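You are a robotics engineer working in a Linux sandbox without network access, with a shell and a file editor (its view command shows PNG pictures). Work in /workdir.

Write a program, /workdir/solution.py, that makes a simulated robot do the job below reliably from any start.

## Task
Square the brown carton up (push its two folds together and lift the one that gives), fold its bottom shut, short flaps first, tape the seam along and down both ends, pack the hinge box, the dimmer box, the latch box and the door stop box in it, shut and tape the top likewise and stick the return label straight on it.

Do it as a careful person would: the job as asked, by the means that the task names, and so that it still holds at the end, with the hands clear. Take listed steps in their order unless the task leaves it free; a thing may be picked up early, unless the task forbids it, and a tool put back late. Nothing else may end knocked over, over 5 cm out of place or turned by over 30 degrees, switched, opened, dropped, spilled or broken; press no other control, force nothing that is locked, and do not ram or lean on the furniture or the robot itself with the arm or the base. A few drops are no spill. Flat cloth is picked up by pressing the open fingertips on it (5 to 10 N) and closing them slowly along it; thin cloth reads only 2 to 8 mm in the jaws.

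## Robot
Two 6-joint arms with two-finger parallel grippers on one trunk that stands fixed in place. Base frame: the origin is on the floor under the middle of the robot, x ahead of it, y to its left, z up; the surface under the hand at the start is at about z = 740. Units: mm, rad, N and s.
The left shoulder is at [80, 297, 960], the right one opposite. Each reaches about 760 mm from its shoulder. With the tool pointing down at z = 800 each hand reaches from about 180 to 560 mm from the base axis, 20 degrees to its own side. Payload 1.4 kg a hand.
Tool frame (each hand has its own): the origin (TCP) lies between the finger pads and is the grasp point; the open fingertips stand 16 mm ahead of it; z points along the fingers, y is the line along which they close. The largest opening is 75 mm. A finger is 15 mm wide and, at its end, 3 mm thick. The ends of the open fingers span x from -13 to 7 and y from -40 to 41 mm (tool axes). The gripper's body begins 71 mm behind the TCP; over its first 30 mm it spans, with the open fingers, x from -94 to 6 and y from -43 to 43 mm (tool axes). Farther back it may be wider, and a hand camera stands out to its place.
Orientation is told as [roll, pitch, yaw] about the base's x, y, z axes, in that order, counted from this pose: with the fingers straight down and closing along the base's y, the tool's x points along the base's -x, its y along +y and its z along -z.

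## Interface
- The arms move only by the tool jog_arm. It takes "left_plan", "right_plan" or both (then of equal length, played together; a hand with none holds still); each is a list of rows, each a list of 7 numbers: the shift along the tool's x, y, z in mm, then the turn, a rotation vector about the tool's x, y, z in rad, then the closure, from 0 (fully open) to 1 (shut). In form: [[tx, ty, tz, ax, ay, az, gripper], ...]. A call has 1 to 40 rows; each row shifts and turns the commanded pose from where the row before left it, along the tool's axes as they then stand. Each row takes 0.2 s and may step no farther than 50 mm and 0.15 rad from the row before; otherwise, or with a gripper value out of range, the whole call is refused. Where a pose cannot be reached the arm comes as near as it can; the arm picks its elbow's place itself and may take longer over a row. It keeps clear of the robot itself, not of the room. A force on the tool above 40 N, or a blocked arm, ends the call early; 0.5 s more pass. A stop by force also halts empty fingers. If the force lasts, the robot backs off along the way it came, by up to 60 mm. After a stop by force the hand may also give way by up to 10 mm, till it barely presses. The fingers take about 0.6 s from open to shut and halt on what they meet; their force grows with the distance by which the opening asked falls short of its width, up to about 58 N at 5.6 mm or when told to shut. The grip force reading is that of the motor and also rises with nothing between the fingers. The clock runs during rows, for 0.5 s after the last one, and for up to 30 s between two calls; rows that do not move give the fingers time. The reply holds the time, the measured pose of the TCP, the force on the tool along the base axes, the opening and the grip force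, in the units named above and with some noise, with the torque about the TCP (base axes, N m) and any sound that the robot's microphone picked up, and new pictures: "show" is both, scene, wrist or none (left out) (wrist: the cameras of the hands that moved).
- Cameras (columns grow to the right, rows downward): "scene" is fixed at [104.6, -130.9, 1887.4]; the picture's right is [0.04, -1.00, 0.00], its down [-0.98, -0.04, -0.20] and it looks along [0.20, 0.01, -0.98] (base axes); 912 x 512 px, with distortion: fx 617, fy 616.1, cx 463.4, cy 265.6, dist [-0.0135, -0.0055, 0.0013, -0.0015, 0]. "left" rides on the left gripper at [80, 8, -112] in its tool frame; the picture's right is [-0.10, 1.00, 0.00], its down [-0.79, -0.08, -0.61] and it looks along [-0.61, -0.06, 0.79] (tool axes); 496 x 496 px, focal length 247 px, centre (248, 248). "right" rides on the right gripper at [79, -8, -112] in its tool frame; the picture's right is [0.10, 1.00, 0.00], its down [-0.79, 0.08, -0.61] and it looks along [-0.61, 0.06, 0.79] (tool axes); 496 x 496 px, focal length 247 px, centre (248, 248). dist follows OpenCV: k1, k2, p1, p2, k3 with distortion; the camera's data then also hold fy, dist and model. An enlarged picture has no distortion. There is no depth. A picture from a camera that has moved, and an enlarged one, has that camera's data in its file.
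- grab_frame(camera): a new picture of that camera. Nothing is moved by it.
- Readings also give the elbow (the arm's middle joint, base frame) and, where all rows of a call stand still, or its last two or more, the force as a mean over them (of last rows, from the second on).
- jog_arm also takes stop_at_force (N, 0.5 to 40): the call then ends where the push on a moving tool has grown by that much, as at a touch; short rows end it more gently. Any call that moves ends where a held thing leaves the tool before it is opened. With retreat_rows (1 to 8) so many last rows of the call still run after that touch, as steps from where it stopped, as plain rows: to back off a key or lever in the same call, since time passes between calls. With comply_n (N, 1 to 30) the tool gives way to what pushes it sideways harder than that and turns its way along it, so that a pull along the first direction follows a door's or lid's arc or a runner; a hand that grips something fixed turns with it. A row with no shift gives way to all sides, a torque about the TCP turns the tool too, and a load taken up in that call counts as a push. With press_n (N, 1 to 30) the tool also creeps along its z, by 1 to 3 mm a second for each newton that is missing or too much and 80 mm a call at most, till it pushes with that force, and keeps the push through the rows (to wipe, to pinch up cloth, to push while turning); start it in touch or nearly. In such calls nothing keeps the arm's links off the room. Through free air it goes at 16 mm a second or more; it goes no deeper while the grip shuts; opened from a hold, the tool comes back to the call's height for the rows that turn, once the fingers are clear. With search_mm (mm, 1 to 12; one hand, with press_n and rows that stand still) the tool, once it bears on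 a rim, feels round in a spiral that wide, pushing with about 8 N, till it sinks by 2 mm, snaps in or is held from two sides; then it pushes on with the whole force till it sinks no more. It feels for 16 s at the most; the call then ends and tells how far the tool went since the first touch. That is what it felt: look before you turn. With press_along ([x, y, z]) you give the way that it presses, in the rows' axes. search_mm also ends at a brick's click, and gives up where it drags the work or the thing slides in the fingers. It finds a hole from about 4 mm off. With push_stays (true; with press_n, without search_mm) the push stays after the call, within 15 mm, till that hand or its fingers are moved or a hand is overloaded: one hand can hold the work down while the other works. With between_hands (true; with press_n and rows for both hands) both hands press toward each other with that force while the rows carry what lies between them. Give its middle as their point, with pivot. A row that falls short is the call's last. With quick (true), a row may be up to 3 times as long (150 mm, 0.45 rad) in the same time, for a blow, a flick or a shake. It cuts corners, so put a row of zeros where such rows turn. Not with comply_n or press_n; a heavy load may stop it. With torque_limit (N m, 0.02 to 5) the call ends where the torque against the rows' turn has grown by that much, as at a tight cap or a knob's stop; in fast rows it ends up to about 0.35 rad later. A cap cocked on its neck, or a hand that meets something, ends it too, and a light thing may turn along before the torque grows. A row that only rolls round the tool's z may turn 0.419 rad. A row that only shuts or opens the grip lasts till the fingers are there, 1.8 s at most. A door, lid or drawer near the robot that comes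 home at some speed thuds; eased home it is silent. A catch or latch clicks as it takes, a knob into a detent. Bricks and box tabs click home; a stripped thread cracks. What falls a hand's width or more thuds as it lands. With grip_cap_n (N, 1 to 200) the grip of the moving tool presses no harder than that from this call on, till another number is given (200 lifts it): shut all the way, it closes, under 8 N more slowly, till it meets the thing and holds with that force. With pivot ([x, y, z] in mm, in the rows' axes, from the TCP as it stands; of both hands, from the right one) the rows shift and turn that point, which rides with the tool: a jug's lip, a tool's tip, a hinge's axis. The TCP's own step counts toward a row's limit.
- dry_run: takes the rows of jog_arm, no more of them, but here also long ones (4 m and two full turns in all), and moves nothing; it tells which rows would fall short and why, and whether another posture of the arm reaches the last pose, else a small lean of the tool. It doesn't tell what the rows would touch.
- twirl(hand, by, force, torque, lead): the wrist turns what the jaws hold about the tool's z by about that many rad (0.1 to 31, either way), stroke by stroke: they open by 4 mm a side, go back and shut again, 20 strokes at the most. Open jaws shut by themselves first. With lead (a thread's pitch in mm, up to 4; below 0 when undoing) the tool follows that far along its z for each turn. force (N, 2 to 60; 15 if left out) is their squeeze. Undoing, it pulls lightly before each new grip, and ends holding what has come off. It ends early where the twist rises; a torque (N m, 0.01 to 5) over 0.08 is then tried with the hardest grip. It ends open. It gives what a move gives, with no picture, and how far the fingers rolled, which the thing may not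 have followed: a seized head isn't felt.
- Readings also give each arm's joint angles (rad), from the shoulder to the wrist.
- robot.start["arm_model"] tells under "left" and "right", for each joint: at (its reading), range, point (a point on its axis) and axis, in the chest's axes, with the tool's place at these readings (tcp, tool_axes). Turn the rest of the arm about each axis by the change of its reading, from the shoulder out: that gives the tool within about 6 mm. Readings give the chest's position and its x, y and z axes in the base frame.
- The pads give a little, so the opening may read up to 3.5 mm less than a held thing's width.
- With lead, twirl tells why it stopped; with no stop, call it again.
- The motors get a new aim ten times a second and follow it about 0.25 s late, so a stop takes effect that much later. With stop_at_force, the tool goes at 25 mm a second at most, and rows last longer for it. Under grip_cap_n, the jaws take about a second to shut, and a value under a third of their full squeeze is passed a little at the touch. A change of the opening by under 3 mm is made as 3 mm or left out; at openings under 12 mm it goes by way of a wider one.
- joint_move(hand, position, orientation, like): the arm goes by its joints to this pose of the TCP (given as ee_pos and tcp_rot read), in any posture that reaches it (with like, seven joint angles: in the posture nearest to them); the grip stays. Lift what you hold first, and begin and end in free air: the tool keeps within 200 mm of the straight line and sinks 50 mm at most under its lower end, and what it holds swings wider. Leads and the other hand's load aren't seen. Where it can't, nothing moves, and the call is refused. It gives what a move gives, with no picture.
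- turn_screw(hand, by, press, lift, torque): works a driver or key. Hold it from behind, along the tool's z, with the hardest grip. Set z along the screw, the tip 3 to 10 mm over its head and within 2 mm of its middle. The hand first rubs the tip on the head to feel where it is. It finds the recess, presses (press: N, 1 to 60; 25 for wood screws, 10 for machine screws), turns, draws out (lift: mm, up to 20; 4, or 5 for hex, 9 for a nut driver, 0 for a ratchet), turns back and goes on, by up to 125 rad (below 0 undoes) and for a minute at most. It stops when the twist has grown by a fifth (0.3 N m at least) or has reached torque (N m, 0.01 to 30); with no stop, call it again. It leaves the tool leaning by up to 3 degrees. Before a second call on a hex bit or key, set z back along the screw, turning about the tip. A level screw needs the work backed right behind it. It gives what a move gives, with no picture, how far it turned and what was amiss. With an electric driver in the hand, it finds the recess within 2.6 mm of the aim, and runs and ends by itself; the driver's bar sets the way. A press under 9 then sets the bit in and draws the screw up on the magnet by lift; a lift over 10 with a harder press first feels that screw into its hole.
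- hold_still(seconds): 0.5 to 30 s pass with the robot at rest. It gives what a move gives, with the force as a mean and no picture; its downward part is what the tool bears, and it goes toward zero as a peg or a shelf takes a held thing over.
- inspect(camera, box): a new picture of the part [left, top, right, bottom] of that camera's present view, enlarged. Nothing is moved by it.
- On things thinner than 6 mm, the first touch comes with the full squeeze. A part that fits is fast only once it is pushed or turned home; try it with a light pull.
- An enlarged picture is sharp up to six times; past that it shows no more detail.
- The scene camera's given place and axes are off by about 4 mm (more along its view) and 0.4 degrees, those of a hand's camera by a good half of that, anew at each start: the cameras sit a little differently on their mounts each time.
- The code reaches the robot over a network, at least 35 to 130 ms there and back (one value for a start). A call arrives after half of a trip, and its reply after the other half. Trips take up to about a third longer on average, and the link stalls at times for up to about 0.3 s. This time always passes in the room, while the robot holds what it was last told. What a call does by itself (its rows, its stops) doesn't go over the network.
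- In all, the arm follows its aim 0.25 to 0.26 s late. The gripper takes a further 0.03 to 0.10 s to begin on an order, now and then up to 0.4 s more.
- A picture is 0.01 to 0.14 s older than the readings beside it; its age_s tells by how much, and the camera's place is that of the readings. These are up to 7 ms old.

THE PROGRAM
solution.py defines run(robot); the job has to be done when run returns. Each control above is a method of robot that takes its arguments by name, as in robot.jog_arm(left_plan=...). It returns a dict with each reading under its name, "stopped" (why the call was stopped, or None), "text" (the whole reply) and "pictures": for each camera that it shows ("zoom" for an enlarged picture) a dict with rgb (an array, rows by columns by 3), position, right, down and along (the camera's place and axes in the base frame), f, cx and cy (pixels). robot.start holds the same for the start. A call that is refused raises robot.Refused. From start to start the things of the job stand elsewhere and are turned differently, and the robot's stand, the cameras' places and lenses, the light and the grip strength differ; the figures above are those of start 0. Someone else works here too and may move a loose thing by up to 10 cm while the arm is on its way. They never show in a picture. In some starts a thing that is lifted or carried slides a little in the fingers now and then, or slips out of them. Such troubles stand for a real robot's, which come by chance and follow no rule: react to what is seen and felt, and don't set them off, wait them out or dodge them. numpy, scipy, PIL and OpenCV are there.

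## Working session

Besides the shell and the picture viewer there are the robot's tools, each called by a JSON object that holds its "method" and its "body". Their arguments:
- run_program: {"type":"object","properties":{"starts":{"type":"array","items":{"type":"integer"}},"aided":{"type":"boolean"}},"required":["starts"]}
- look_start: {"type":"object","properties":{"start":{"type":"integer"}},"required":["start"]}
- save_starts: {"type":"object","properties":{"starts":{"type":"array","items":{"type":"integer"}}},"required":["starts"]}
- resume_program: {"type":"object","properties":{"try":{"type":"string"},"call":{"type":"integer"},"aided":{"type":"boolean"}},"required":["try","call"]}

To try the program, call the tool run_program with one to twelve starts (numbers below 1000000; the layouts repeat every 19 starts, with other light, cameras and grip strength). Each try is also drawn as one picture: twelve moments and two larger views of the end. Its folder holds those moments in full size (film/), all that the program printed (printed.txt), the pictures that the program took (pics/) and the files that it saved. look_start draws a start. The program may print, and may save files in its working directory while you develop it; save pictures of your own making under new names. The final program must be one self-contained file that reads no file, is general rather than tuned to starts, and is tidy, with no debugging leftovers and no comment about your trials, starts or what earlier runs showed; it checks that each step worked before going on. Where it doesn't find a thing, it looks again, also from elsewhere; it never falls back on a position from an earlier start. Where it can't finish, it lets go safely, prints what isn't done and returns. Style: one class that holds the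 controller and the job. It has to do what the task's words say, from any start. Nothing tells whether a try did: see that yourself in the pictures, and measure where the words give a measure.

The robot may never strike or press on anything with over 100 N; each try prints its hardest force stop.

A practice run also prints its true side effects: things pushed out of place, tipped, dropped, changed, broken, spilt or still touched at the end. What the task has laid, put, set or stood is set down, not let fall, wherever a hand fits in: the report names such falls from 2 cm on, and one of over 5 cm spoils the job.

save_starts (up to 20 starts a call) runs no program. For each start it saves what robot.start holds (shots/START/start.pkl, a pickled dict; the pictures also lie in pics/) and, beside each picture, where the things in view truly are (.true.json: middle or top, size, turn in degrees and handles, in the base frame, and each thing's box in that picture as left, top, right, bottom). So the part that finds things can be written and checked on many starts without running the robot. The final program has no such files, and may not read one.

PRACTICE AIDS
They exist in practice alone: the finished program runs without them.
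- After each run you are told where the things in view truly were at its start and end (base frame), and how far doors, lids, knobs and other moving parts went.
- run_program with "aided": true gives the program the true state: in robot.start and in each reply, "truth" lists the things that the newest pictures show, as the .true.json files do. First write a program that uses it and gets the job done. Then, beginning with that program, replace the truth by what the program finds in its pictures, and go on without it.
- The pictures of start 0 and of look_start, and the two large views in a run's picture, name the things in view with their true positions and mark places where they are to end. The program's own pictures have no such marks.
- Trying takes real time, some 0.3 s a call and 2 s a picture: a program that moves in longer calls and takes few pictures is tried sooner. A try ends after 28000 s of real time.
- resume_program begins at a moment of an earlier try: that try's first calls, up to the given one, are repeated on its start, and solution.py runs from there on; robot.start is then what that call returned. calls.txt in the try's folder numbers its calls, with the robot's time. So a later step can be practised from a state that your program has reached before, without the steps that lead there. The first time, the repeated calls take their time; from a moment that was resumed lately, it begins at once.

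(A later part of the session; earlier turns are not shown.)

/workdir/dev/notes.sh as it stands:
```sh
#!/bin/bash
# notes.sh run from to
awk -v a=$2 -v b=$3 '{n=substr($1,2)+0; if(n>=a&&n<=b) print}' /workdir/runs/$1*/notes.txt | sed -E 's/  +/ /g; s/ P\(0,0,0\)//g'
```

{"method": "run_program", "body": {"starts": [9,10,11,12,13,15], "aided": true}}

```text
start 9: the program ran to its end; ended at 522 s after 378 calls; force stops 0; side effects: none; picture: runs/078_start9/film.png
truly, at the start (base frame, mm): brown carton middle [420.0, 145.0, 742.0], turned -73.0 degrees; hinge box middle [354.0, 449.0, 754.0], turned -154.0 degrees; brown carton inside top [378.0, 132.0, 828.0], turned -73.0 degrees; dimmer box middle [634.0, 457.0, 759.0], turned -34.0 degrees; latch box middle [480.0, 370.0, 756.0], turned -67.0 degrees; door stop box middle [673.0, 332.0, 757.0], turned -54.0 degrees; return label middle [523.0, -398.0, 815.0], turned -73.0 degrees; brown carton back bottom flap middle [380.0, -45.0, 752.0], turned to 0.0 degrees (shut 90.0, open 0.0); brown carton right bottom flap middle [393.0, -77.0, 745.0], turned to -0.0 degrees (shut 90.0, open 0.0); brown carton left bottom flap middle [324.0, 153.0, 749.0], turned to 0.0 degrees (shut 90.0, open 0.0); brown carton left wall middle [410.0, 179.0, 749.0], turned to 2.0 degrees (shut 90.0, open 0.0); brown carton front bottom flap middle [330.0, 118.0, 742.0], turned to 0.0 degrees (shut 90.0, open 0.0); brown carton back wall middle [469.0, -18.0, 752.0], turned to 178.0 degrees (shut 90.0, open 0.0); brown carton right wall middle [480.0, -51.0, 745.0], turned to 2.0 degrees (shut 90.0, open 0.0); brown carton left top flap middle [496.0, 205.0, 749.0], turned to 0.0 degrees (shut 90.0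, open 0.0); brown carton front top flap middle [510.0, 172.0, 742.0], turned to 0.0 degrees (shut 90.0, open 0.0)
truly, at the end (base frame, mm): brown carton middle [312.0, 181.0, 876.0], turned -55.0 degrees; hinge box middle [354.0, 449.0, 754.0], turned -154.0 degrees; brown carton inside top [383.0, 231.0, 921.0], turned -55.0 degrees; dimmer box middle [634.0, 457.0, 759.0], turned -34.0 degrees; latch box middle [480.0, 370.0, 756.0], turned -67.0 degrees; door stop box middle [673.0, 332.0, 757.0], turned -54.0 degrees; return label middle [523.0, -398.0, 815.0], turned -73.0 degrees; brown carton left bottom flap middle [338.0, 292.0, 926.0], turned to 85.7 degrees (shut 90.0, open 0.0); brown carton back bottom flap middle [434.0, 259.0, 959.0], turned to 42.4 degrees (shut 90.0, open 0.0); brown carton left wall middle [315.0, 328.0, 876.0], turned to 87.8 degrees (shut 90.0, open 0.0); brown carton front bottom flap middle [308.0, 179.0, 970.0], turned to -5.6 degrees (shut 90.0, open 0.0); brown carton back wall middle [458.0, 275.0, 876.0], turned to 92.2 degrees (shut 90.0, open 0.0); brown carton right bottom flap middle [431.0, 165.0, 924.0], turned to 88.7 degrees (shut 90.0, open 0.0); brown carton left top flap middle [315.0, 327.0, 786.0], turned to 1.3 degrees (shut 90.0, open 0.0); brown carton back top flap middle [453.0, 272.0, 783.0], turned to 7.2 degrees (shut 90.0, open 0.0); brown carton right wall middle [454.0, 128.0, 876.0], turned to 87.8 degrees (shut 90.0, open 0.0)
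truly, parts that move: brown carton back bottom flap turns from 90 (shut) to 0 (open) degrees: 0 at the start, -16.7 to 90.6 on the way, 42.4 at the end; brown carton right bottom flap turns from 90 (shut) to 0 (open) degrees: -0 at the start, -0.1 to 138.9 on the way, 88.7 at the end; brown carton left bottom flap turns from 90 (shut) to 0 (open) degrees: 0 at the start, -0.1 to 145.2 on the way, 85.7 at the end; brown carton left wall turns from 90 (shut) to 0 (open) degrees: 2 at the start, 2 to 135 on the way, 87.8 at the end; brown carton front bottom flap turns from 90 (shut) to 0 (open) degrees: 0 at the start, -17.6 to 1.8 on the way, -5.6 at the end; brown carton back wall turns from 90 (shut) to 0 (open) degrees: 178 at the start, 45 to 178 on the way, 92.2 at the end; brown carton right wall turns from 90 (shut) to 0 (open) degrees: 2 at the start, 2 to 135 on the way, 87.8 at the end; brown carton left top flap turns from 90 (shut) to 0 (open) degrees: 0 at the start, 0 to 2.5 on the way, 1.3 at the end
  gun moved 9.2 #119
 carton #234 (478,22,62) sq89 sc64 err(-20,15,-3,1) (92,90,90,-3) (2,0,0,0)
  [264] the right hand was held back
While shutting and taping, the right hand was held back.
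  held #271 gun [ 1.5  0.3 -3.1  0.1 -3.4  0.1] 37.6
  gun moved 9.3 #307
 carton #322 (462,42,66) sq89 sc37 err(-59,-120,1,2) (128,89,49,-6) (1,0,0,0)
While shutting and taping, the carton is not to be seen.
  !! room left -41.1 call 353
While shutting and taping, out of reach.
  !! room left -41.0 call 361
While shutting and taping, out of reach.
  !! room left -39.6 call 379
While shutting and taping, out of reach.
FAILED in taped0 #378 Failed('shutting and taping did not succeed') [('repeat', 1248)]

start 10: the program ran to its end; ended at 331 s after 236 calls; force stops 0; side effects: none; picture: runs/078_start10/film.png
truly, at the start (base frame, mm): brown carton middle [394.0, 79.0, 742.0], turned -97.0 degrees; hinge box middle [274.0, 328.0, 754.0], turned -75.0 degrees; brown carton inside top [350.0, 84.0, 828.0], turned -97.0 degrees; dimmer box middle [655.0, 389.0, 759.0], turned 29.0 degrees; latch box middle [368.0, 403.0, 756.0], turned 176.0 degrees; door stop box middle [484.0, 336.0, 757.0], turned -56.0 degrees; return label middle [558.0, -428.0, 815.0], turned -101.0 degrees; label feeder middle [583.0, -433.0, 777.0], turned -101.0 degrees; red tape gun middle [516.0, -232.0, 769.0], turned 5.0 degrees; brown carton right wall middle [371.0, -125.0, 745.0], turned to 2.0 degrees (shut 90.0, open 0.0); brown carton right bottom flap middle [281.0, -114.0, 745.0], turned to -0.0 degrees (shut 90.0, open 0.0); brown carton right top flap middle [460.0, -135.0, 745.0], turned to -0.0 degrees (shut 90.0, open 0.0); brown carton back wall middle [375.0, -90.0, 752.0], turned to 178.0 degrees (shut 90.0, open 0.0); brown carton back bottom flap middle [282.0, -79.0, 752.0], turned to 0.0 degrees (shut 90.0, open 0.0); brown carton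 back top flap middle [468.0, -101.0, 752.0], turned to 0.0 degrees (shut 90.0, open 0.0)
truly, at the end (base frame, mm): brown carton middle [335.0, -13.0, 876.0], turned -69.0 degrees; hinge box middle [274.0, 328.0, 754.0], turned -75.0 degrees; brown carton inside top [416.0, 18.0, 921.0], turned -69.0 degrees; dimmer box middle [655.0, 389.0, 759.0], turned 29.0 degrees; latch box middle [368.0, 403.0, 756.0], turned 176.0 degrees; door stop box middle [484.0, 336.0, 757.0], turned -56.0 degrees; return label middle [558.0, -428.0, 815.0], turned -101.0 degrees; brown carton left bottom flap middle [388.0, 89.0, 936.0], turned to 72.9 degrees (shut 90.0, open 0.0); brown carton left wall middle [375.0, 128.0, 876.0], turned to 87.3 degrees (shut 90.0, open 0.0); red tape gun middle [362.0, -297.0, 769.0], turned 49.0 degrees; brown carton front bottom flap middle [334.0, -13.0, 970.0], turned to -1.4 degrees (shut 90.0, open 0.0); brown carton right bottom flap middle [455.0, -82.0, 962.0], turned to 24.9 degrees (shut 90.0, open 0.0); brown carton back bottom flap middle [501.0, 42.0, 970.0], turned to -1.0 degrees (shut 90.0, open 0.0); brown carton left top flap middle [375.0, 128.0, 787.0], turned to 0.0 degrees (shut 90.0, open 0.0); brown carton right wall middle [461.0, -100.0, 876.0], turned to 87.3 degrees (shut 90.0, open 0.0); brown carton back wall middle [500.0, 41.0, 876.0], turned to 92.7 degrees (shut 90.0, open 0.0)
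truly, parts that move: brown carton right wall turns from 90 (shut) to 0 (open) degrees: 2 at the start, 2 to 135 on the way, 87.3 at the end; brown carton right bottom flap turns from 90 (shut) to 0 (open) degrees: -0 at the start, -0.4 to 60.5 on the way, 24.9 at the end; brown carton right top flap turns from 90 (shut) to 0 (open) degrees: -0 at the start, -0 to -0 on the way, -0 at the end; brown carton back wall turns from 90 (shut) to 0 (open) degrees: 178 at the start, 45 to 178 on the way, 92.7 at the end; brown carton back bottom flap turns from 90 (shut) to 0 (open) degrees: 0 at the start, -16.3 to 4.4 on the way, -1 at the end; brown carton back top flap turns from 90 (shut) to 0 (open) degrees: 0 at the start, 0 to 3.2 on the way, 2.6 at the end; brown carton left bottom flap turns from 90 (shut) to 0 (open) degrees: 0 at the start, 0 to 137.8 on the way, 72.9 at the end; brown carton left wall turns from 90 (shut) to 0 (open) degrees: 2 at the start, 2 to 135 on the way, 87.3 at the end
  [174] the right hand was held back
While shutting and taping, the right hand was held back.
  [198] the right hand was held back
While shutting and taping, the right hand was held back.
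  [213] a flap was missed
While shutting and taping, a flap was missed.
  [228] a flap was missed
While shutting and taping, a flap was missed.
FAILED in taped0 #236 Failed('shutting and taping did not succeed') [('repeat', 1248)]

start 11: the program ran to its end; ended at 1045 s after 802 calls; force stops 0; side effects: none; picture: runs/078_start11/film.png
truly, at the start (base frame, mm): brown carton middle [355.0, 154.0, 742.0], turned -82.0 degrees; hinge box middle [268.0, 425.0, 754.0], turned -90.0 degrees; brown carton inside top [311.0, 148.0, 828.0], turned -82.0 degrees; dimmer box middle [368.0, 435.0, 759.0], turned 92.0 degrees; latch box middle [503.0, 336.0, 756.0], turned -148.0 degrees; door stop box middle [623.0, 446.0, 757.0], turned 55.0 degrees; return label middle [434.0, -428.0, 815.0], turned -110.0 degrees; brown carton back bottom flap middle [287.0, -27.0, 752.0], turned to 0.0 degrees (shut 90.0, open 0.0); brown carton front bottom flap middle [262.0, 141.0, 742.0], turned to 0.0 degrees (shut 90.0, open 0.0); brown carton back wall middle [380.0, -14.0, 752.0], turned to 178.0 degrees (shut 90.0, open 0.0); brown carton left bottom flap middle [261.0, 176.0, 749.0], turned to 0.0 degrees (shut 90.0, open 0.0); brown carton left wall middle [350.0, 189.0, 749.0], turned to 2.0 degrees (shut 90.0, open 0.0); brown carton back top flap middle [472.0, 0.0, 752.0], turned to 0.0 degrees (shut 90.0, open 0.0); brown carton front top flap middle [448.0, 168.0, 742.0], turned to 0.0 degrees (shut 90.0, open 0.0); brown carton left top flap middle [439.0, 202.0, 749.0], turned to 0.0 degrees (shut 90.0, open 0.0); red tape gun middle [453.0, -259.0, 769.0], turned 9.0 degrees
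truly, at the end (base frame, mm): brown carton middle [448.0, 52.0, 792.0], turned 4.0 degrees; return label middle [460.0, -76.0, 845.0], turned -86.0 degrees; brown carton back top flap middle [460.0, -78.0, 843.0], turned to 90.2 degrees (shut 90.0, open 0.0); brown carton left top flap middle [376.0, -39.0, 839.0], turned to 89.9 degrees (shut 90.0, open 0.0); red tape gun middle [465.0, -259.0, 769.0], turned 9.0 degrees; brown carton back wall middle [462.0, -121.0, 792.0], turned to 91.3 degrees (shut 90.0, open 0.0); brown carton front top flap middle [450.0, 9.0, 843.0], turned to 90.1 degrees (shut 90.0, open 0.0); brown carton left wall middle [333.0, -43.0, 792.0], turned to 88.7 degrees (shut 90.0, open 0.0); label feeder middle [459.0, -437.0, 777.0], turned -110.0 degrees; brown carton right top flap middle [533.0, -31.0, 839.0], turned to 89.9 degrees (shut 90.0, open 0.0); brown carton left bottom flap middle [376.0, -39.0, 745.0], turned to 89.7 degrees (shut 90.0, open 0.0); brown carton right wall middle [577.0, -27.0, 792.0], turned to 88.7 degrees (shut 90.0, open 0.0)
truly, parts that move: brown carton back bottom flap turns from 90 (shut) to 0 (open) degrees: 0 at the start, -16.3 to 90.3 on the way, 90 at the end; brown carton front bottom flap turns from 90 (shut) to 0 (open) degrees: 0 at the start, -17.5 to 90.3 on the way, 90 at the end; brown carton back wall turns from 90 (shut) to 0 (open) degrees: 178 at the start, 45 to 178 on the way, 91.3 at the end; brown carton left bottom flap turns from 90 (shut) to 0 (open) degrees: 0 at the start, -0.3 to 139.7 on the way, 89.7 at the end; brown carton left wall turns from 90 (shut) to 0 (open) degrees: 2 at the start, 2 to 135 on the way, 88.7 at the end; brown carton back top flap turns from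 90 (shut) to 0 (open) degrees: 0 at the start, -11.6 to 90.3 on the way, 90.2 at the end; brown carton front top flap turns from 90 (shut) to 0 (open) degrees: 0 at the start, -16.4 to 90.3 on the way, 90.1 at the end; brown carton left top flap turns from 90 (shut) to 0 (open) degrees: 0 at the start, -0.8 to 129.9 on the way, 89.9 at the end
  !! room right -0.0 call 1
  gun moved 8.7 #140
  search #446 dimmer box False sc17 
  search #538 dimmer box False sc18 
  dimmer box moved 15.1 #541
  gun moved 10.5 #740
DONE label #802

start 12: the program ran to its end; ended at 1142 s after 859 calls; force stops 0; side effects: none; picture: runs/078_start12/film.png
truly, at the start (base frame, mm): hinge box middle [249.0, 319.0, 754.0], turned -92.0 degrees; brown carton inside top [360.0, 137.0, 828.0], turned -94.0 degrees; dimmer box middle [339.0, 334.0, 759.0], turned -106.0 degrees; latch box middle [455.0, 304.0, 756.0], turned -171.0 degrees; door stop box middle [622.0, 338.0, 757.0], turned 82.0 degrees; return label middle [547.0, -427.0, 815.0], turned -80.0 degrees; brown carton back bottom flap middle [300.0, -29.0, 752.0], turned to 0.0 degrees (shut 90.0, open 0.0); brown carton back wall middle [393.0, -36.0, 752.0], turned to 178.0 degrees (shut 90.0, open 0.0); brown carton right wall middle [391.0, -71.0, 745.0], turned to 2.0 degrees (shut 90.0, open 0.0); brown carton front bottom flap middle [311.0, 140.0, 742.0], turned to 0.0 degrees (shut 90.0, open 0.0); brown carton left bottom flap middle [318.0, 175.0, 749.0], turned to 0.0 degrees (shut 90.0, open 0.0); brown carton back top flap middle [487.0, -42.0, 752.0], turned to 0.0 degrees (shut 90.0, open 0.0); brown carton left wall middle [407.0, 169.0, 749.0], turned to 2.0 degrees (shut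 90.0, open 0.0); brown carton right top flap middle [481.0, -77.0, 745.0], turned to -0.0 degrees (shut 90.0, open 0.0); brown carton front top flap middle [499.0, 127.0, 742.0], turned to 0.0 degrees (shut 90.0, open 0.0); brown carton left top flap middle [497.0, 163.0, 749.0], turned to 0.0 degrees (shut 90.0, open 0.0)
truly, at the end (base frame, mm): brown carton middle [440.0, 64.0, 792.0], turned 6.0 degrees; return label middle [455.0, -69.0, 845.0], turned -84.0 degrees; brown carton back top flap middle [455.0, -66.0, 843.0], turned to 90.2 degrees (shut 90.0, open 0.0); brown carton left top flap middle [371.0, -30.0, 839.0], turned to 89.9 degrees (shut 90.0, open 0.0); brown carton back wall middle [459.0, -109.0, 792.0], turned to 90.4 degrees (shut 90.0, open 0.0); red tape gun middle [475.0, -257.0, 769.0], turned -1.0 degrees; brown carton front top flap middle [445.0, 21.0, 843.0], turned to 90.2 degrees (shut 90.0, open 0.0); brown carton left wall middle [329.0, -35.0, 792.0], turned to 89.6 degrees (shut 90.0, open 0.0); brown carton left bottom flap middle [371.0, -30.0, 745.0], turned to 89.7 degrees (shut 90.0, open 0.0); label feeder middle [573.0, -422.0, 777.0], turned -80.0 degrees
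truly, parts that move: brown carton back bottom flap turns from 90 (shut) to 0 (open) degrees: 0 at the start, -15.2 to 90.3 on the way, 90 at the end; brown carton back wall turns from 90 (shut) to 0 (open) degrees: 178 at the start, 45.6 to 178 on the way, 90.4 at the end; brown carton right wall turns from 90 (shut) to 0 (open) degrees: 2 at the start, 2 to 134.4 on the way, 89.6 at the end; brown carton front bottom flap turns from 90 (shut) to 0 (open) degrees: 0 at the start, -17.3 to 90.3 on the way, 90 at the end; brown carton left bottom flap turns from 90 (shut) to 0 (open) degrees: 0 at the start, 0 to 138.6 on the way, 89.7 at the end; brown carton back top flap turns from 90 (shut) to 0 (open) degrees: 0 at the start, -12.1 to 90.3 on the way, 90.2 at the end; brown carton left wall turns from 90 (shut) to 0 (open) degrees: 2 at the start, 2 to 134.4 on the way, 89.6 at the end; brown carton right top flap turns from 90 (shut) to 0 (open) degrees: -0 at the start, -1.3 to 128 on the way, 89.9 at the end
  search #418 hinge box False sc26 
  hinge box moved 14.9 #421
  search #450 hinge box False sc27 
  search #576 hinge box False sc28 
  search #579 hinge box False sc0 
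  search #582 hinge box False sc-46 
  search #589 hinge box False sc-3 
  [590] the hinge box is not to be seen
While turning the carton back, the hinge box is not to be seen.
DONE label #859

start 13: the program ran to its end; ended at 369 s after 269 calls; force stops 0; side effects: none; picture: runs/078_start13/film.png
truly, at the start (base frame, mm): brown carton middle [424.0, 59.0, 742.0], turned -86.0 degrees; hinge box middle [300.0, 309.0, 754.0], turned 86.0 degrees; brown carton inside top [380.0, 56.0, 828.0], turned -86.0 degrees; dimmer box middle [612.0, 132.0, 759.0], turned 130.0 degrees; latch box middle [483.0, 252.0, 756.0], turned 34.0 degrees; door stop box middle [603.0, 367.0, 757.0], turned 108.0 degrees; return label middle [563.0, -457.0, 815.0], turned -86.0 degrees; brown carton back bottom flap middle [343.0, -118.0, 752.0], turned to 0.0 degrees (shut 90.0, open 0.0); brown carton right bottom flap middle [350.0, -152.0, 745.0], turned to -0.0 degrees (shut 90.0, open 0.0); brown carton back wall middle [437.0, -111.0, 752.0], turned to 178.0 degrees (shut 90.0, open 0.0); brown carton right wall middle [439.0, -146.0, 745.0], turned to 2.0 degrees (shut 90.0, open 0.0); brown carton front bottom flap middle [330.0, 52.0, 742.0], turned to 0.0 degrees (shut 90.0, open 0.0); brown carton left bottom flap middle [332.0, 87.0, 749.0], turned to 0.0 degrees (shut 90.0, open 0.0); brown carton back top flap middle [530.0, -104.0, 752.0], turned to 0.0 degrees (shut 90.0, open 0.0); brown carton left wall middle [421.0, 94.0, 749.0], turned to 2.0 degrees (shut 90.0, open 0.0); brown carton right top flap middle [529.0, -139.0, 745.0], turned to -0.0 degrees (shut 90.0, open 0.0)
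truly, at the end (base frame, mm): brown carton middle [434.0, 20.0, 742.0], turned -87.0 degrees; hinge box middle [300.0, 309.0, 754.0], turned 86.0 degrees; brown carton inside top [389.0, 17.0, 828.0], turned -87.0 degrees; dimmer box middle [524.0, 479.0, 759.0], turned 121.0 degrees; latch box middle [423.0, 411.0, 756.0], turned 16.0 degrees; door stop box middle [603.0, 367.0, 757.0], turned 108.0 degrees; return label middle [563.0, -457.0, 815.0], turned -86.0 degrees; brown carton back bottom flap middle [349.0, -145.0, 803.0], turned to 0.0 degrees (shut 90.0, open 0.0); brown carton right bottom flap middle [355.0, -185.0, 770.0], turned to -0.0 degrees (shut 90.0, open 0.0); brown carton back wall middle [443.0, -140.0, 803.0], turned to 160.3 degrees (shut 90.0, open 0.0); brown carton right wall middle [445.0, -181.0, 771.0], turned to 19.7 degrees (shut 90.0, open 0.0); brown carton left bottom flap middle [342.0, 55.0, 774.0], turned to 0.1 degrees (shut 90.0, open 0.0); brown carton left wall middle [432.0, 60.0, 774.0], turned to 19.7 degrees (shut 90.0, open 0.0); brown carton front bottom flap middle [340.0, 15.0, 742.0], turned to 0.2 degrees (shut 90.0, open 0.0); brown carton back top flap middle [536.0, -135.0, 803.0], turned to 0.0 degrees (shut 90.0, open 0.0); brown carton right top flap middle [535.0, -175.0, 771.0], turned to 0.2 degrees (shut 90.0, open 0.0)
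truly, parts that move: brown carton back bottom flap turns from 90 (shut) to 0 (open) degrees: 0 at the start, 0 to 0 on the way, 0 at the end; brown carton right bottom flap turns from 90 (shut) to 0 (open) degrees: -0 at the start, -0 to -0 on the way, -0 at the end; brown carton back wall turns from 90 (shut) to 0 (open) degrees: 178 at the start, 83.8 to 178 on the way, 160.3 at the end; brown carton right wall turns from 90 (shut) to 0 (open) degrees: 2 at the start, 2 to 96.2 on the way, 19.7 at the end; brown carton front bottom flap turns from 90 (shut) to 0 (open) degrees: 0 at the start, 0 to 0.2 on the way, 0.2 at the end; brown carton left bottom flap turns from 90 (shut) to 0 (open) degrees: 0 at the start, 0 to 0.1 on the way, 0.1 at the end; brown carton back top flap turns from 90 (shut) to 0 (open) degrees: 0 at the start, 0 to 0 on the way, 0 at the end; brown carton left wall turns from 90 (shut) to 0 (open) degrees: 2 at the start, 2 to 96.2 on the way, 19.7 at the end
FAILED in sq #269 Failed('squaring the carton up did not succeed') [('repeat', 1248)]

start 15: the program ran to its end; ended at 246 s after 173 calls; force stops 0; side effects: none; picture: runs/078_start15/film.png
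truly, at the start (base frame, mm): brown carton middle [506.0, 145.0, 742.0], turned -90.0 degrees; hinge box middle [397.0, 365.0, 754.0], turned -91.0 degrees; brown carton inside top [461.0, 145.0, 828.0], turned -90.0 degrees; dimmer box middle [484.0, 365.0, 759.0], turned -92.0 degrees; latch box middle [571.0, 364.0, 756.0], turned -88.0 degrees; door stop box middle [715.0, 397.0, 757.0], turned 93.0 degrees; return label middle [604.0, -381.0, 815.0], turned -90.0 degrees; brown carton back bottom flap middle [411.0, -25.0, 752.0], turned to 0.0 degrees (shut 90.0, open 0.0); brown carton front bottom flap middle [412.0, 145.0, 742.0], turned to 0.0 degrees (shut 90.0, open 0.0); brown carton back wall middle [505.0, -25.0, 752.0], turned to 178.0 degrees (shut 90.0, open 0.0); brown carton left bottom flap middle [416.0, 180.0, 749.0], turned to 0.0 degrees (shut 90.0, open 0.0); brown carton left wall middle [506.0, 180.0, 749.0], turned to 2.0 degrees (shut 90.0, open 0.0); brown carton back top flap middle [599.0, -26.0, 752.0], turned to 0.0 degrees (shut 90.0, open 0.0); red tape gun middle [523.0, -246.0, 769.0], turned 2.0 degrees; brown carton front top flap middle [600.0, 144.0, 742.0], turned to 0.0 degrees (shut 90.0, open 0.0); brown carton left top flap middle [596.0, 179.0, 749.0], turned to 0.0 degrees (shut 90.0, open 0.0)
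truly, at the end (base frame, mm): brown carton middle [518.0, 99.0, 742.0], turned -82.0 degrees; hinge box middle [397.0, 365.0, 754.0], turned -91.0 degrees; brown carton inside top [474.0, 93.0, 828.0], turned -82.0 degrees; dimmer box middle [484.0, 365.0, 759.0], turned -92.0 degrees; latch box middle [571.0, 364.0, 756.0], turned -88.0 degrees; door stop box middle [715.0, 397.0, 757.0], turned 93.0 degrees; return label middle [604.0, -381.0, 815.0], turned -90.0 degrees; brown carton left bottom flap middle [424.0, 122.0, 757.0], turned to 0.0 degrees (shut 90.0, open 0.0); brown carton right bottom flap middle [458.0, -116.0, 753.0], turned to 0.0 degrees (shut 90.0, open 0.0); red tape gun middle [523.0, -251.0, 769.0], turned 0.0 degrees; brown carton back bottom flap middle [449.0, -81.0, 768.0], turned to -0.0 degrees (shut 90.0, open 0.0); brown carton front bottom flap middle [426.0, 86.0, 742.0], turned to 0.0 degrees (shut 90.0, open 0.0); brown carton left wall middle [513.0, 135.0, 757.0], turned to 7.5 degrees (shut 90.0, open 0.0); brown carton right wall middle [547.0, -103.0, 753.0], turned to 7.5 degrees (shut 90.0, open 0.0); brown carton back wall middle [542.0, -68.0, 768.0], turned to 172.5 degrees (shut 90.0, open 0.0); label feeder middle [630.0, -381.0, 777.0], turned -90.0 degrees
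truly, parts that move: brown carton back bottom flap turns from 90 (shut) to 0 (open) degrees: 0 at the start, 0 to 0 on the way, -0 at the end; brown carton front bottom flap turns from 90 (shut) to 0 (open) degrees: 0 at the start, 0 to 0 on the way, 0 at the end; brown carton back wall turns from 90 (shut) to 0 (open) degrees: 178 at the start, 84.1 to 178 on the way, 172.5 at the end; brown carton left bottom flap turns from 90 (shut) to 0 (open) degrees: 0 at the start, 0 to 0 on the way, 0 at the end; brown carton left wall turns from 90 (shut) to 0 (open) degrees: 2 at the start, 2 to 95.9 on the way, 7.5 at the end; brown carton back top flap turns from 90 (shut) to 0 (open) degrees: 0 at the start, 0 to 0 on the way, 0 at the end; brown carton front top flap turns from 90 (shut) to 0 (open) degrees: 0 at the start, 0 to 0.4 on the way, 0.3 at the end; brown carton left top flap turns from 90 (shut) to 0 (open) degrees: 0 at the start, 0 to 0 on the way, 0 at the end
  search #23 latch box True sc37 (-14,-4,-2)
  [113] the right hand was held back
While squaring the carton up, the right hand was held back.
  [156] there is no room at the carton's folds
While squaring the carton up, there is no room at the carton's folds.
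  [165] there is no room at the carton's folds
While squaring the carton up, there is no room at the carton's folds.
FAILED in sq #173 Failed('squaring the carton up did not succeed') [('repeat', 1248)]
```

```bash
cd /workdir && ls && wc -l src/* && ls runs 2>/dev/null | tail -8; ls dev
```

```text
dev
pics
runs
shots
solution.py
src
start0
   184 src/00_geometry.py
   182 src/05_space.py
   163 src/07_vision.py
   189 src/10_motion.py
   146 src/12_planning.py
   131 src/20_calibration.py
   157 src/22_seeing.py
    96 src/25_handling.py
    56 src/28_layout.py
   127 src/30_squaring.py
    79 src/40_turning.py
   173 src/45_folding.py
   130 src/50_taping.py
   129 src/60_packing.py
   109 src/70_label.py
    75 src/80_job.py
     4 src/90_run.py
  2130 total
077_start2
077_start9
078_start10
078_start11
078_start12
078_start13
078_start15
078_start9
b.py
b.sh
ba.py
ba2.py
ba3.py
base.py
call.sh
clean.py
e1.py
e10.py
e11.py
e12.py
e13.py
e14.py
e15.py
e16.py
e17.py
e18.py
e2.py
e3.py
e4.py
e5.py
e6.py
e7.py
e8.py
e9.py
ed.py
f.sh
ft.py
harness.py
ke.py
kin.py
lib.py
m2.sh
mock.py
mockall.py
mont.py
notes.sh
plan.py
reg_all.py
reg_carton.py
tools.py
v.py
x_aided.py
x_common.py
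x_flow.py
```

```bash
cd /workdir && cat src/30_squaring.py src/80_job.py src/90_run.py
```

```text
    # ---- squaring up

    @staticmethod
    def fold_at(hand, square, lean=0.0, opening=0.0):
        """Where a hand's fingertip meets its fold, from the carton's spot."""
        if hand == "left":
            return vec(0, 116, 13)
        depth = max(9.0, opening * sin(lean))
        inward = depth * min(sin(lean) / cos(lean), cos(square) / sin(square))
        return vec(0, inward - 117 - 170 * cos(square) - 3.5 * sin(square), 7 + 170 * sin(square) - depth)

    def on_fold(self, hand, spot, square, along, pitch, lean, opening, shift=(0, 0, 0), force=(0, 0, 0)):
        """Shut fingertips behind their fold, or open ones astride it: one on the wall, one on the roof."""
        lean = max(lean, square - 50) if hand == "left" else lean
        point = spot(self.fold_at(hand, square, lean, opening) + (along, 0, 0) + shift)
        R = spot.R @ rx(-SIDE[hand] * lean) @ ry(-pitch) @ DOWN
        self.point[hand] = vec(7, SIDE[hand] * (opening / 2 or -3), 16)
        return Pose(point - R @ self.point[hand], R).pushing(spot.R @ vec(force), point)

    def opening_spots(self):
        """Where the carton is opened (out from under the trunk) and where it slides to as its right fold rises."""
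        spot = self.carton.spot
        begin = spot + (max(0.0, 352 + 120 * abs(sin(spot.yaw())) - spot.p[0]), 0, 0)
        slides = np.linspace(max(0.0, begin.p[1] - 40), 0, 8)
        around = self.blocks("table", "carton", *BOXES)
        return begin, self.best((begin @ Pose((0, -slide, 0)) for slide in slides),
                                lambda end, _: distance(Block(end + 20 * UP, (272, 247, 16)).balls(), around), 30)[0]

    def reach_folds(self, stages, opening):
        """Bring the hands before the folds, in styles that have room at some (spot, squareness) stages. Gives their trim."""
        def way(hand, *style):
            ready = self.on_fold(hand, self.carton.spot, self.carton.square, *style, (0, 9, -5) if hand == "left" else (0, -9, 2 + opening / 8))
            poses = [self.on_fold(hand, spot, min(square, 100) if hand == "left" else square, *style) for spot, square in stages]
            return [ready + 70 * UP, ready] + poses + [poses[-1] + stages[-1][0].R @ vec(0, 14, 8)]

        def styles(along, blocks):
            options = {"left": product([along], (25, 10, 40, 0, -15), (28, 20), [0]),
                       "right": product([along], (35, 22, 48, 8), (24, 30, 18) if opening else (4, 10, -4), [opening])}
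            return {h: self.best(options[h], lambda o, beat: self.rate(h, way(h, *o), blocks, o[-1], beat=beat), 7) for h in HANDS}

        def plan(*without):
            return self.best((styles(along, self.blocks("table", "carton", *without)) for along in (0, -18, 18, -30, 34)),
                             lambda found, _: min(found[h][1] for h in HANDS), 7)

        found, room = plan(*BOXES)
        if plan()[1] < min(4, room):
            self.zone += [Block(pose @ Pose((-40, 0, -40)), (100, 80, 110)) for pose in way("left", *found["left"][0])]
            self.make_room()
        found, room = plan()
        self.note("styles", str(found))
        self.need(room > -8, "there is no room at the carton's folds")
        self.style = {h: found[h][0] for h in HANDS}
        self.put_carton(self.approach_carton(**{h: (way(h, *self.style[h])[0], self.style[h][-1]) for h in HANDS}))
        trim = self.settle(**{h: way(h, *self.style[h])[1] for h in HANDS})
        self.move(left=self.aim("left") - 9 * UP, right=self.aim("right") - (2 + opening / 8) * UP, speed=35)
        return trim

    def squeeze(self, spot, square, force, down=0):
        """The hands pushing the folds together. The left one may be down on the table, where it would jam if it slid."""
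        toward = unit(self.fold_at("left", square) - self.fold_at("right", square))
        return {"left": self.on_fold("left", spot, square, *self.style["left"], (0, 0, -15 * down), (0, -force * toward[1], -down)),
                "right": self.on_fold("right", spot, square, *self.style["right"], force=force * toward - ramp(square, 70, 90) * 2 * UP)}

    def span(self):
        return norm(self.at("left")(self.point["left"]) - self.at("right")(self.point["right"]))

    def push_folds(self, trim, *steps):
        for spot, square, *forces in steps:
            self.move(**{h: goal + trim[h] for h, goal in self.squeeze(spot, square, *forces).items()}, speed=35, rest=2)
            self.note("press", square, forces, self.span())
            self.need(self.span() > norm(self.fold_at("left", square) - self.fold_at("right", square)) - 30, "a finger slipped off its fold")

    def raise_fold(self, spot, square, moment, down=0):
        lever = 240 * 170 * sin(square) / norm(self.fold_at("left", square) - self.fold_at("right", square))
        self.firm(**self.squeeze(spot, square, min(16.0, moment / lever), down), cap=4, speed=30,
                  free={"right": spot.R[:, 1]} if square < 35 else {"right": UP} if square > 80 else {})
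        self.note("open", square, self.span())
        self.on_track("left", "right", within=30)

    def break_open(self):
        """Push the flat carton's two folds together, lift the right one till the creases have yielded, and let it spring back."""
        begin = self.opening_spots()[0]
        trim = self.reach_folds([(self.carton.spot, 2), (begin, 2), (begin, 50), (begin, 91)], 0)
        spot, begin = self.carton.spot, self.opening_spots()[0]
        self.guesses = [self.carton.moved(begin, square) for square in (2, 20)]
        self.push_folds(trim, (spot, 2, 0, 1), (spot, 2, 8, 1))
        flat = self.span()
        self.push_folds(trim, (spot, 4, 8), (begin, 4, 8), (begin, 10, 8), (begin, 10, 15), (begin, 13, 20))
        for square in (18, 24, 31):
            self.raise_fold(begin, square, 520)
        gave = self.span() < flat - 6
        for square in (38, 46, 55, 64, 73, 82, 91) * bool(gave):
            self.raise_fold(begin, square, np.interp(square, (46, 73), (520, 380)))
        self.ease()
        back = [self.squeeze(begin, *step) for step in (((75, 1.5), (60, 1, 0.6), (30, 0, 0.6)) if gave else ((10, 7), (2, 5, 0.6), (2, 0, 0.6)))]
        self.move(**{h: [step[h] for step in back] + [back[-1][h] + begin.R @ vec(0, 9 * SIDE[h], up) for up in (5, 70)] for h in HANDS}, speed=50)
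        self.carton = self.carton.moved(begin, 28 if gave else 2)
        self.need(gave, "the folds did not give")

    def bend_over(self):
        """Push the opened carton up and on past square, so that it springs back to nearly square."""
        def slid(square):
            return begin.toward(end, ramp(square, max(first + 4, 55), 95))

        def press(square, down=0.0, up=0.0):
            return self.on_fold("right", end, square, *self.style["right"], (0, 0, up), (0, 0.2 * down, -down))

        first, begin, end = self.carton.square, self.carton.spot, self.opening_spots()[1]
        trim = self.reach_folds([(slid(square), square) for square in (first, 70, 100, 138)], FORK)
        first, begin = self.carton.square, self.carton.spot
        self.guesses = [self.carton.moved(slid(square + 45), square) for square in (28, 45)] + [self.carton]
        self.push_folds(trim, (begin, first, 0, 1), (begin, first, 1.5, 1))
        for square in np.linspace(first, 100, 9)[1:]:
            self.raise_fold(slid(square), square, 380 * ramp(square, first - 10, first + 35), ramp(square, 54, 36))
        self.ease("left")
        self.go("left", [self.aim("left").ahead(0) + end.R @ vec(0, *step) for step in ((14, 8), (30, 40))])
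        self.carton = self.carton.moved(end, 104)
        self.watch("left", self.carton.pose.p)
        self.ease()
        for square, down in ((108, 4), (116, 3), (124, 2), (131, 1.5), (136, 2), (137, 3)):
            self.firm(right=press(square, down), cap=2.5, rest=2 * (square > 136))
            self.note("bend", square)
        self.ease()
        self.go("right", [press(a, 0.6) for a in range(130, 81, -8)] + [press(76, 0, 8)], speed=60)
        self.go("right", self.raised("right", 45), speed=80)
        self.carton = self.carton.moved(end, 78)

    # ---- the job

    def get_ready(self):
        self.find_all(self.survey())
        self.plan_spots()
        self.make_room()

    def make_room(self):
        """Move boxes out of the carton's way."""
        def in_the_way():
            return [name for name in self.loose() if distance(self.things[name][0].balls(), self.zone) < 12]

        self.repeat(lambda: self.shift_box(in_the_way()[0]), lambda: not in_the_way(), "making room", ["left"], 10)

    def open_carton(self):
        self.repeat(lambda: self.break_open() if self.carton.square < 12 else self.bend_over(), lambda: self.see_carton().square > 68,
                    "squaring the carton up", tries=6)

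    def set_upright(self, spot, height):
        self.repeat(lambda: self.stand_up(spot, height), lambda: self.see_carton().height, "standing the carton up")

    def bottom_up(self):
        self.rest = self.gun_rest()
        self.move_gun(self.rest, Gun.FOREHAND)
        self.set_upright(Pose(self.fold_spot.p, self.carton.spot.R), Carton.ON_FLAPS)

    def close(self):
        self.repeat(self.seal, self.taped, "shutting and taping", tries=4)

    def turn_over(self):
        self.repeat(lambda: self.topple(self.pack_spots[0] @ Pose((35, 0, 0))), lambda: not self.see_carton().height, "laying the carton over")
        self.set_upright(self.pack_spots[0], Carton.ON_BOTTOM)

    def pack(self):
        self.repeat(self.pack_next, lambda: not self.loose(), "packing", ["left"], 20)
        self.repeat(lambda: self.turn_carton(self.pack_spots[0]), lambda: self.carton.spot.off(self.pack_spots[0], 100) < 45,
                    "turning the carton back", ["left"])

    def label(self):
        """Turn the carton so that the right hand can lay the label along the seam, and stick it on."""
        here, around = self.carton.spot, self.blocks("table", "trunk", "carton", *BOXES)
        spot, _ = self.best(self.spots_round(450, -25, 100, range(-45, 61, 15), range(-20, 81, 20)),
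                            lambda spot, _: min(self.standing_room(here.toward(spot, t), around) for t in (0.3, 0.6, 1)), 16)
        self.repeat(lambda: self.swivel(spot), lambda: self.see_carton().spot.yaw() > 90, "turning the carton")
        self.repeat(self.stick_label, self.labelled, "sticking the label on", tries=3)

    def put_gun_back(self):
        self.move_gun(self.homes["gun"], Gun.FOREHAND)
        self.watch("right", self.carton.pose.p)

    def stages(self):
        return [("finding the things", self.get_ready), ("squaring the carton up", self.open_carton), ("standing it bottom up", self.bottom_up),
                ("shutting and taping the bottom", self.close), ("turning it over", self.turn_over), ("packing the boxes", self.pack),
                ("shutting and taping the top", self.close), ("putting the tape gun back", self.put_gun_back),
                ("sticking the label on", self.label)]

    def run(self):
        """Do the job. If a stage can't be done, let go, put the gun back and tell what is left."""
        stages = self.stages()
        for n, (_, stage) in enumerate(stages):
            try:
                stage()
            except Failed as trouble:
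                print("Stopped: %s. Not done: %s." % (trouble, "; ".join(what for what, _ in stages[n:])))
                return self.leave_off()
        print("The carton is packed, taped and labelled.")

    def leave_off(self):
        try:
            self.back_off(*HANDS)
            if self.homes:
                self.put_gun_back()
        except Failed as trouble:
            print("While clearing up, %s." % trouble)


def run(robot):
    Job(robot).run()
```

```bash
cd /workdir && dev/notes.sh 078_start13 0 400 | cut -c1-170 | grep -v "^.*press \|open [0-9]" | tail -70
```

```text
#74 styles {'left': ((0, 25, 28, 0), 15.0), 'right': ((0, 35, 4, 0), 15.0)} |l e(1,0,1) w75 |r e(1,-2,2) w75
#79 carton 0 [420.6 53.2 3.5 2. ] 80.9 |l e(-1,0,0) w0 |r e(1,4,0) w0
#79 carton #79 (421,53,4) sq2 sc80 err(-4,-5,-1,0) (0,0,0,0) (0,0,0,0)
#107 carton 0 [428. 55. 3.1 28.9] 86.4 |l e(0,0,-2) w75 |r e(2,-1,0) w75
#107 carton 0 [427.9 65. 1.9 2. ] 12.4 |l e(0,0,-2) w75 |r e(2,-1,0) w75
#107 carton 0 [428. 55. 3.1 28.9] 86.5 |l e(0,0,-2) w75 |r e(2,-1,0) w75
#107 carton #107 (428,55,3) sq28 sc86 err(-3,-2,-1,-1) (0,0,0,0) (0,0,0,0)
#107 styles {'left': ((0, 25, 28, 0), 15.0), 'right': ((0, 35, 24, 40.0), 15.0)} |l e(0,0,-2) w75 |r e(2,-1,0) w75
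#112 carton 0 [427.7 52. 3. 29.8] 80.3 |l e(1,0,3) w0 |r e(-1,1,2) w40
#112 carton #112 (428,52,3) sq29 sc80 err(-4,-5,-1,0) (0,0,0,0) (0,0,0,0)
#129 bend 108 |l e(1,-3,-2) w75 |r e(-17,-6,-19) P(0,1,-4) w40
#130 bend 116 |l e(1,-2,-2) w75 |r e(-4,-3,-5) P(1,1,-2) w40
#131 bend 124 |l e(1,-3,-2) w75 |r e(4,0,4) P(1,1,0) w40
#132 bend 131 |l e(1,-3,-2) w75 |r e(2,2,3) P(1,1,0) w40
#133 bend 136 |l e(1,-3,-2) w75 |r e(1,0,0) P(1,1,-1) w40
#134 bend 137 |l e(1,-3,-2) w75 |r e(-2,-1,-4) P(1,1,-2) w40
#140 carton 0 [429.9 43.2 2.7 71.7] 1.7 |l e(1,-3,-2) w75 |r e(0,1,0) w75
#140 carton 0 [429.2 45.7 2.7 22.7] 87.1 |l e(1,-3,-2) w75 |r e(0,1,0) w75
#140 carton 0 [429.2 45.7 2.7 22.8] 87.0 |l e(1,-3,-2) w75 |r e(0,1,0) w75
#140 carton 0 [429.2 45.7 2.7 22.7] 87.1 |l e(1,-3,-2) w75 |r e(0,1,0) w75
#140 carton #140 (429,46,3) sq22 sc87 err(-3,-2,-1,0) (0,0,0,0) (0,0,0,0)
#140 styles {'left': ((0, 25, 28, 0), 15.0), 'right': ((0, 35, 24, 40.0), 15.0)} |l e(1,-3,-2) w75 |r e(0,1,0) w75
#145 carton 0 [429.4 43. 2.7 23. ] 81.4 |l e(1,-1,5) w0 |r e(0,3,1) w40
#145 carton #145 (429,43,3) sq23 sc81 err(-4,-5,-1,0) (0,0,0,0) (0,0,0,0)
#162 bend 108 |l e(-1,0,-2) w75 |r e(-17,-9,-19) P(0,1,-4) w40
#163 bend 116 |l e(-1,0,-2) w75 |r e(-3,-1,-4) P(1,1,-2) w40
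#164 bend 124 |l e(-1,0,-2) w75 |r e(2,1,3) P(1,1,0) w40
#165 bend 131 |l e(-1,0,-2) w75 |r e(3,2,5) P(1,1,0) w40
#166 bend 136 |l e(-1,0,-2) w75 |r e(0,-1,0) P(1,1,-1) w40
#167 bend 137 |l e(-1,0,-2) w75 |r e(-2,-2,-5) P(1,1,-2) w40
#173 carton 0 [429.7 33. 2.8 71.8] 1.4 |l e(-1,0,-2) w75 |r e(1,2,0) w75
#173 carton 0 [429. 35.8 2.8 16.7] 86.6 |l e(-1,0,-2) w75 |r e(1,2,0) w75
#173 carton 0 [429.2 35.6 2.7 33.9] 32.9 |l e(-1,0,-2) w75 |r e(1,2,0) w75
#173 carton 0 [429. 35.9 2.8 16.7] 86.6 |l e(-1,0,-2) w75 |r e(1,2,0) w75
#173 carton #173 (429,36,3) sq16 sc86 err(-4,-3,-1,0) (0,0,0,0) (0,0,0,0)
#173 styles {'left': ((0, 25, 28, 0), 15.0), 'right': ((0, 35, 24, 40.0), 15.0)} |l e(-1,0,-2) w75 |r e(1,2,0) w75
#178 carton 0 [429.4 34. 3. 16.7] 82.4 |l e(1,-1,1) w0 |r e(2,-1,-2) w40
#178 carton #178 (429,34,3) sq16 sc82 err(-4,-4,-1,0) (0,0,0,0) (0,0,0,0)
#196 bend 108 |l e(1,0,-3) w75 |r e(-16,-9,-18) P(0,1,-4) w40
#197 bend 116 |l e(1,0,-3) w75 |r e(-4,-2,-5) P(1,1,-2) w40
#198 bend 124 |l e(1,0,-3) w75 |r e(1,0,1) P(1,1,0) w40
#199 bend 131 |l e(1,0,-3) w75 |r e(1,1,5) P(1,1,0) w40
#200 bend 136 |l e(1,0,-3) w75 |r e(1,-1,0) P(1,1,-1) w40
#201 bend 137 |l e(1,0,-3) w75 |r e(-3,-2,-5) P(1,1,-2) w40
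#207 carton 0 [430.7 22.5 2.6 72.9] 2.1 |l e(1,0,-3) w75 |r e(-2,1,0) w75
#207 carton 0 [430.1 25.2 2.6 10.5] 85.2 |l e(1,0,-3) w75 |r e(-2,1,0) w75
#207 carton 0 [430.3 22.6 2.3 42.1] 28.7 |l e(1,0,-3) w75 |r e(-2,1,0) w75
#207 carton 0 [430.1 25.2 2.6 10.5] 85.2 |l e(1,0,-3) w75 |r e(-2,1,0) w75
#207 carton #207 (430,25,3) sq10 sc85 err(-4,-2,-1,0) (0,0,0,0) (0,0,0,0)
#207 styles {'left': ((0, 25, 28, 0), 15.0), 'right': ((0, 35, -4, 0), np.float64(7.586610336716772))} |l e(1,0,-3) w75 |r e(-2,1,0) w75
#211 carton 0 [430.5 23. 2.5 10.8] 77.7 |l e(2,0,1) w0 |r e(0,1,3) w0
#211 carton #211 (430,23,2) sq10 sc77 err(-4,-4,-1,0) (0,0,0,0) (0,0,0,0)
#237 carton 0 [429.5 25.6 2.5 25.9] 86.6 |l e(0,1,-3) w75 |r e(1,-2,0) w75
#237 carton 0 [429.9 30.4 1.7 2. ] 38.3 |l e(0,1,-3) w75 |r e(1,-2,0) w75
#237 carton 0 [429.5 25.6 2.5 25.9] 86.6 |l e(0,1,-3) w75 |r e(1,-2,0) w75
#237 carton #237 (429,26,3) sq25 sc86 err(-4,-2,-1,0) (0,0,0,0) (0,0,0,0)
#237 styles {'left': ((0, 25, 28, 0), 15.0), 'right': ((0, 35, 24, 40.0), 15.0)} |l e(0,1,-3) w75 |r e(1,-2,0) w75
#242 carton 0 [429.3 22.3 2.2 26.5] 82.5 |l e(3,0,1) w0 |r e(0,1,2) w40
#242 carton #242 (429,22,2) sq26 sc82 err(-4,-5,-1,0) (0,0,0,0) (0,0,0,0)
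#258 bend 108 |l e(0,0,-2) w75 |r e(-17,-8,-18) P(0,1,-4) w40
#259 bend 116 |l e(0,0,-2) w75 |r e(-4,-1,-3) P(1,1,-2) w40
#260 bend 124 |l e(0,0,-2) w75 |r e(1,1,4) P(1,1,-1) w40
#261 bend 131 |l e(0,0,-2) w75 |r e(3,2,4) P(1,1,-1) w40
#262 bend 136 |l e(0,0,-2) w75 |r e(1,0,-1) P(1,1,-2) w40
#263 bend 137 |l e(0,0,-2) w75 |r e(-3,-1,-3) P(1,1,-3) w40
#269 carton 0 [430.8 16.2 2.3 74.4] 4.3 |l e(0,0,-2) w75 |r e(1,2,2) w75
#269 carton 0 [430.4 17.5 2.4 19.5] 86.9 |l e(0,0,-2) w75 |r e(1,2,2) w75
#269 carton 0 [430.4 17.7 2.4 19.7] 83.9 |l e(0,0,-2) w75 |r e(1,2,2) w75
#269 carton 0 [430.4 17.5 2.4 19.5] 86.9 |l e(0,0,-2) w75 |r e(1,2,2) w75
#269 carton #269 (430,17,2) sq19 sc86 err(-3,-2,-1,0) (0,0,0,0) (0,0,0,0)
```

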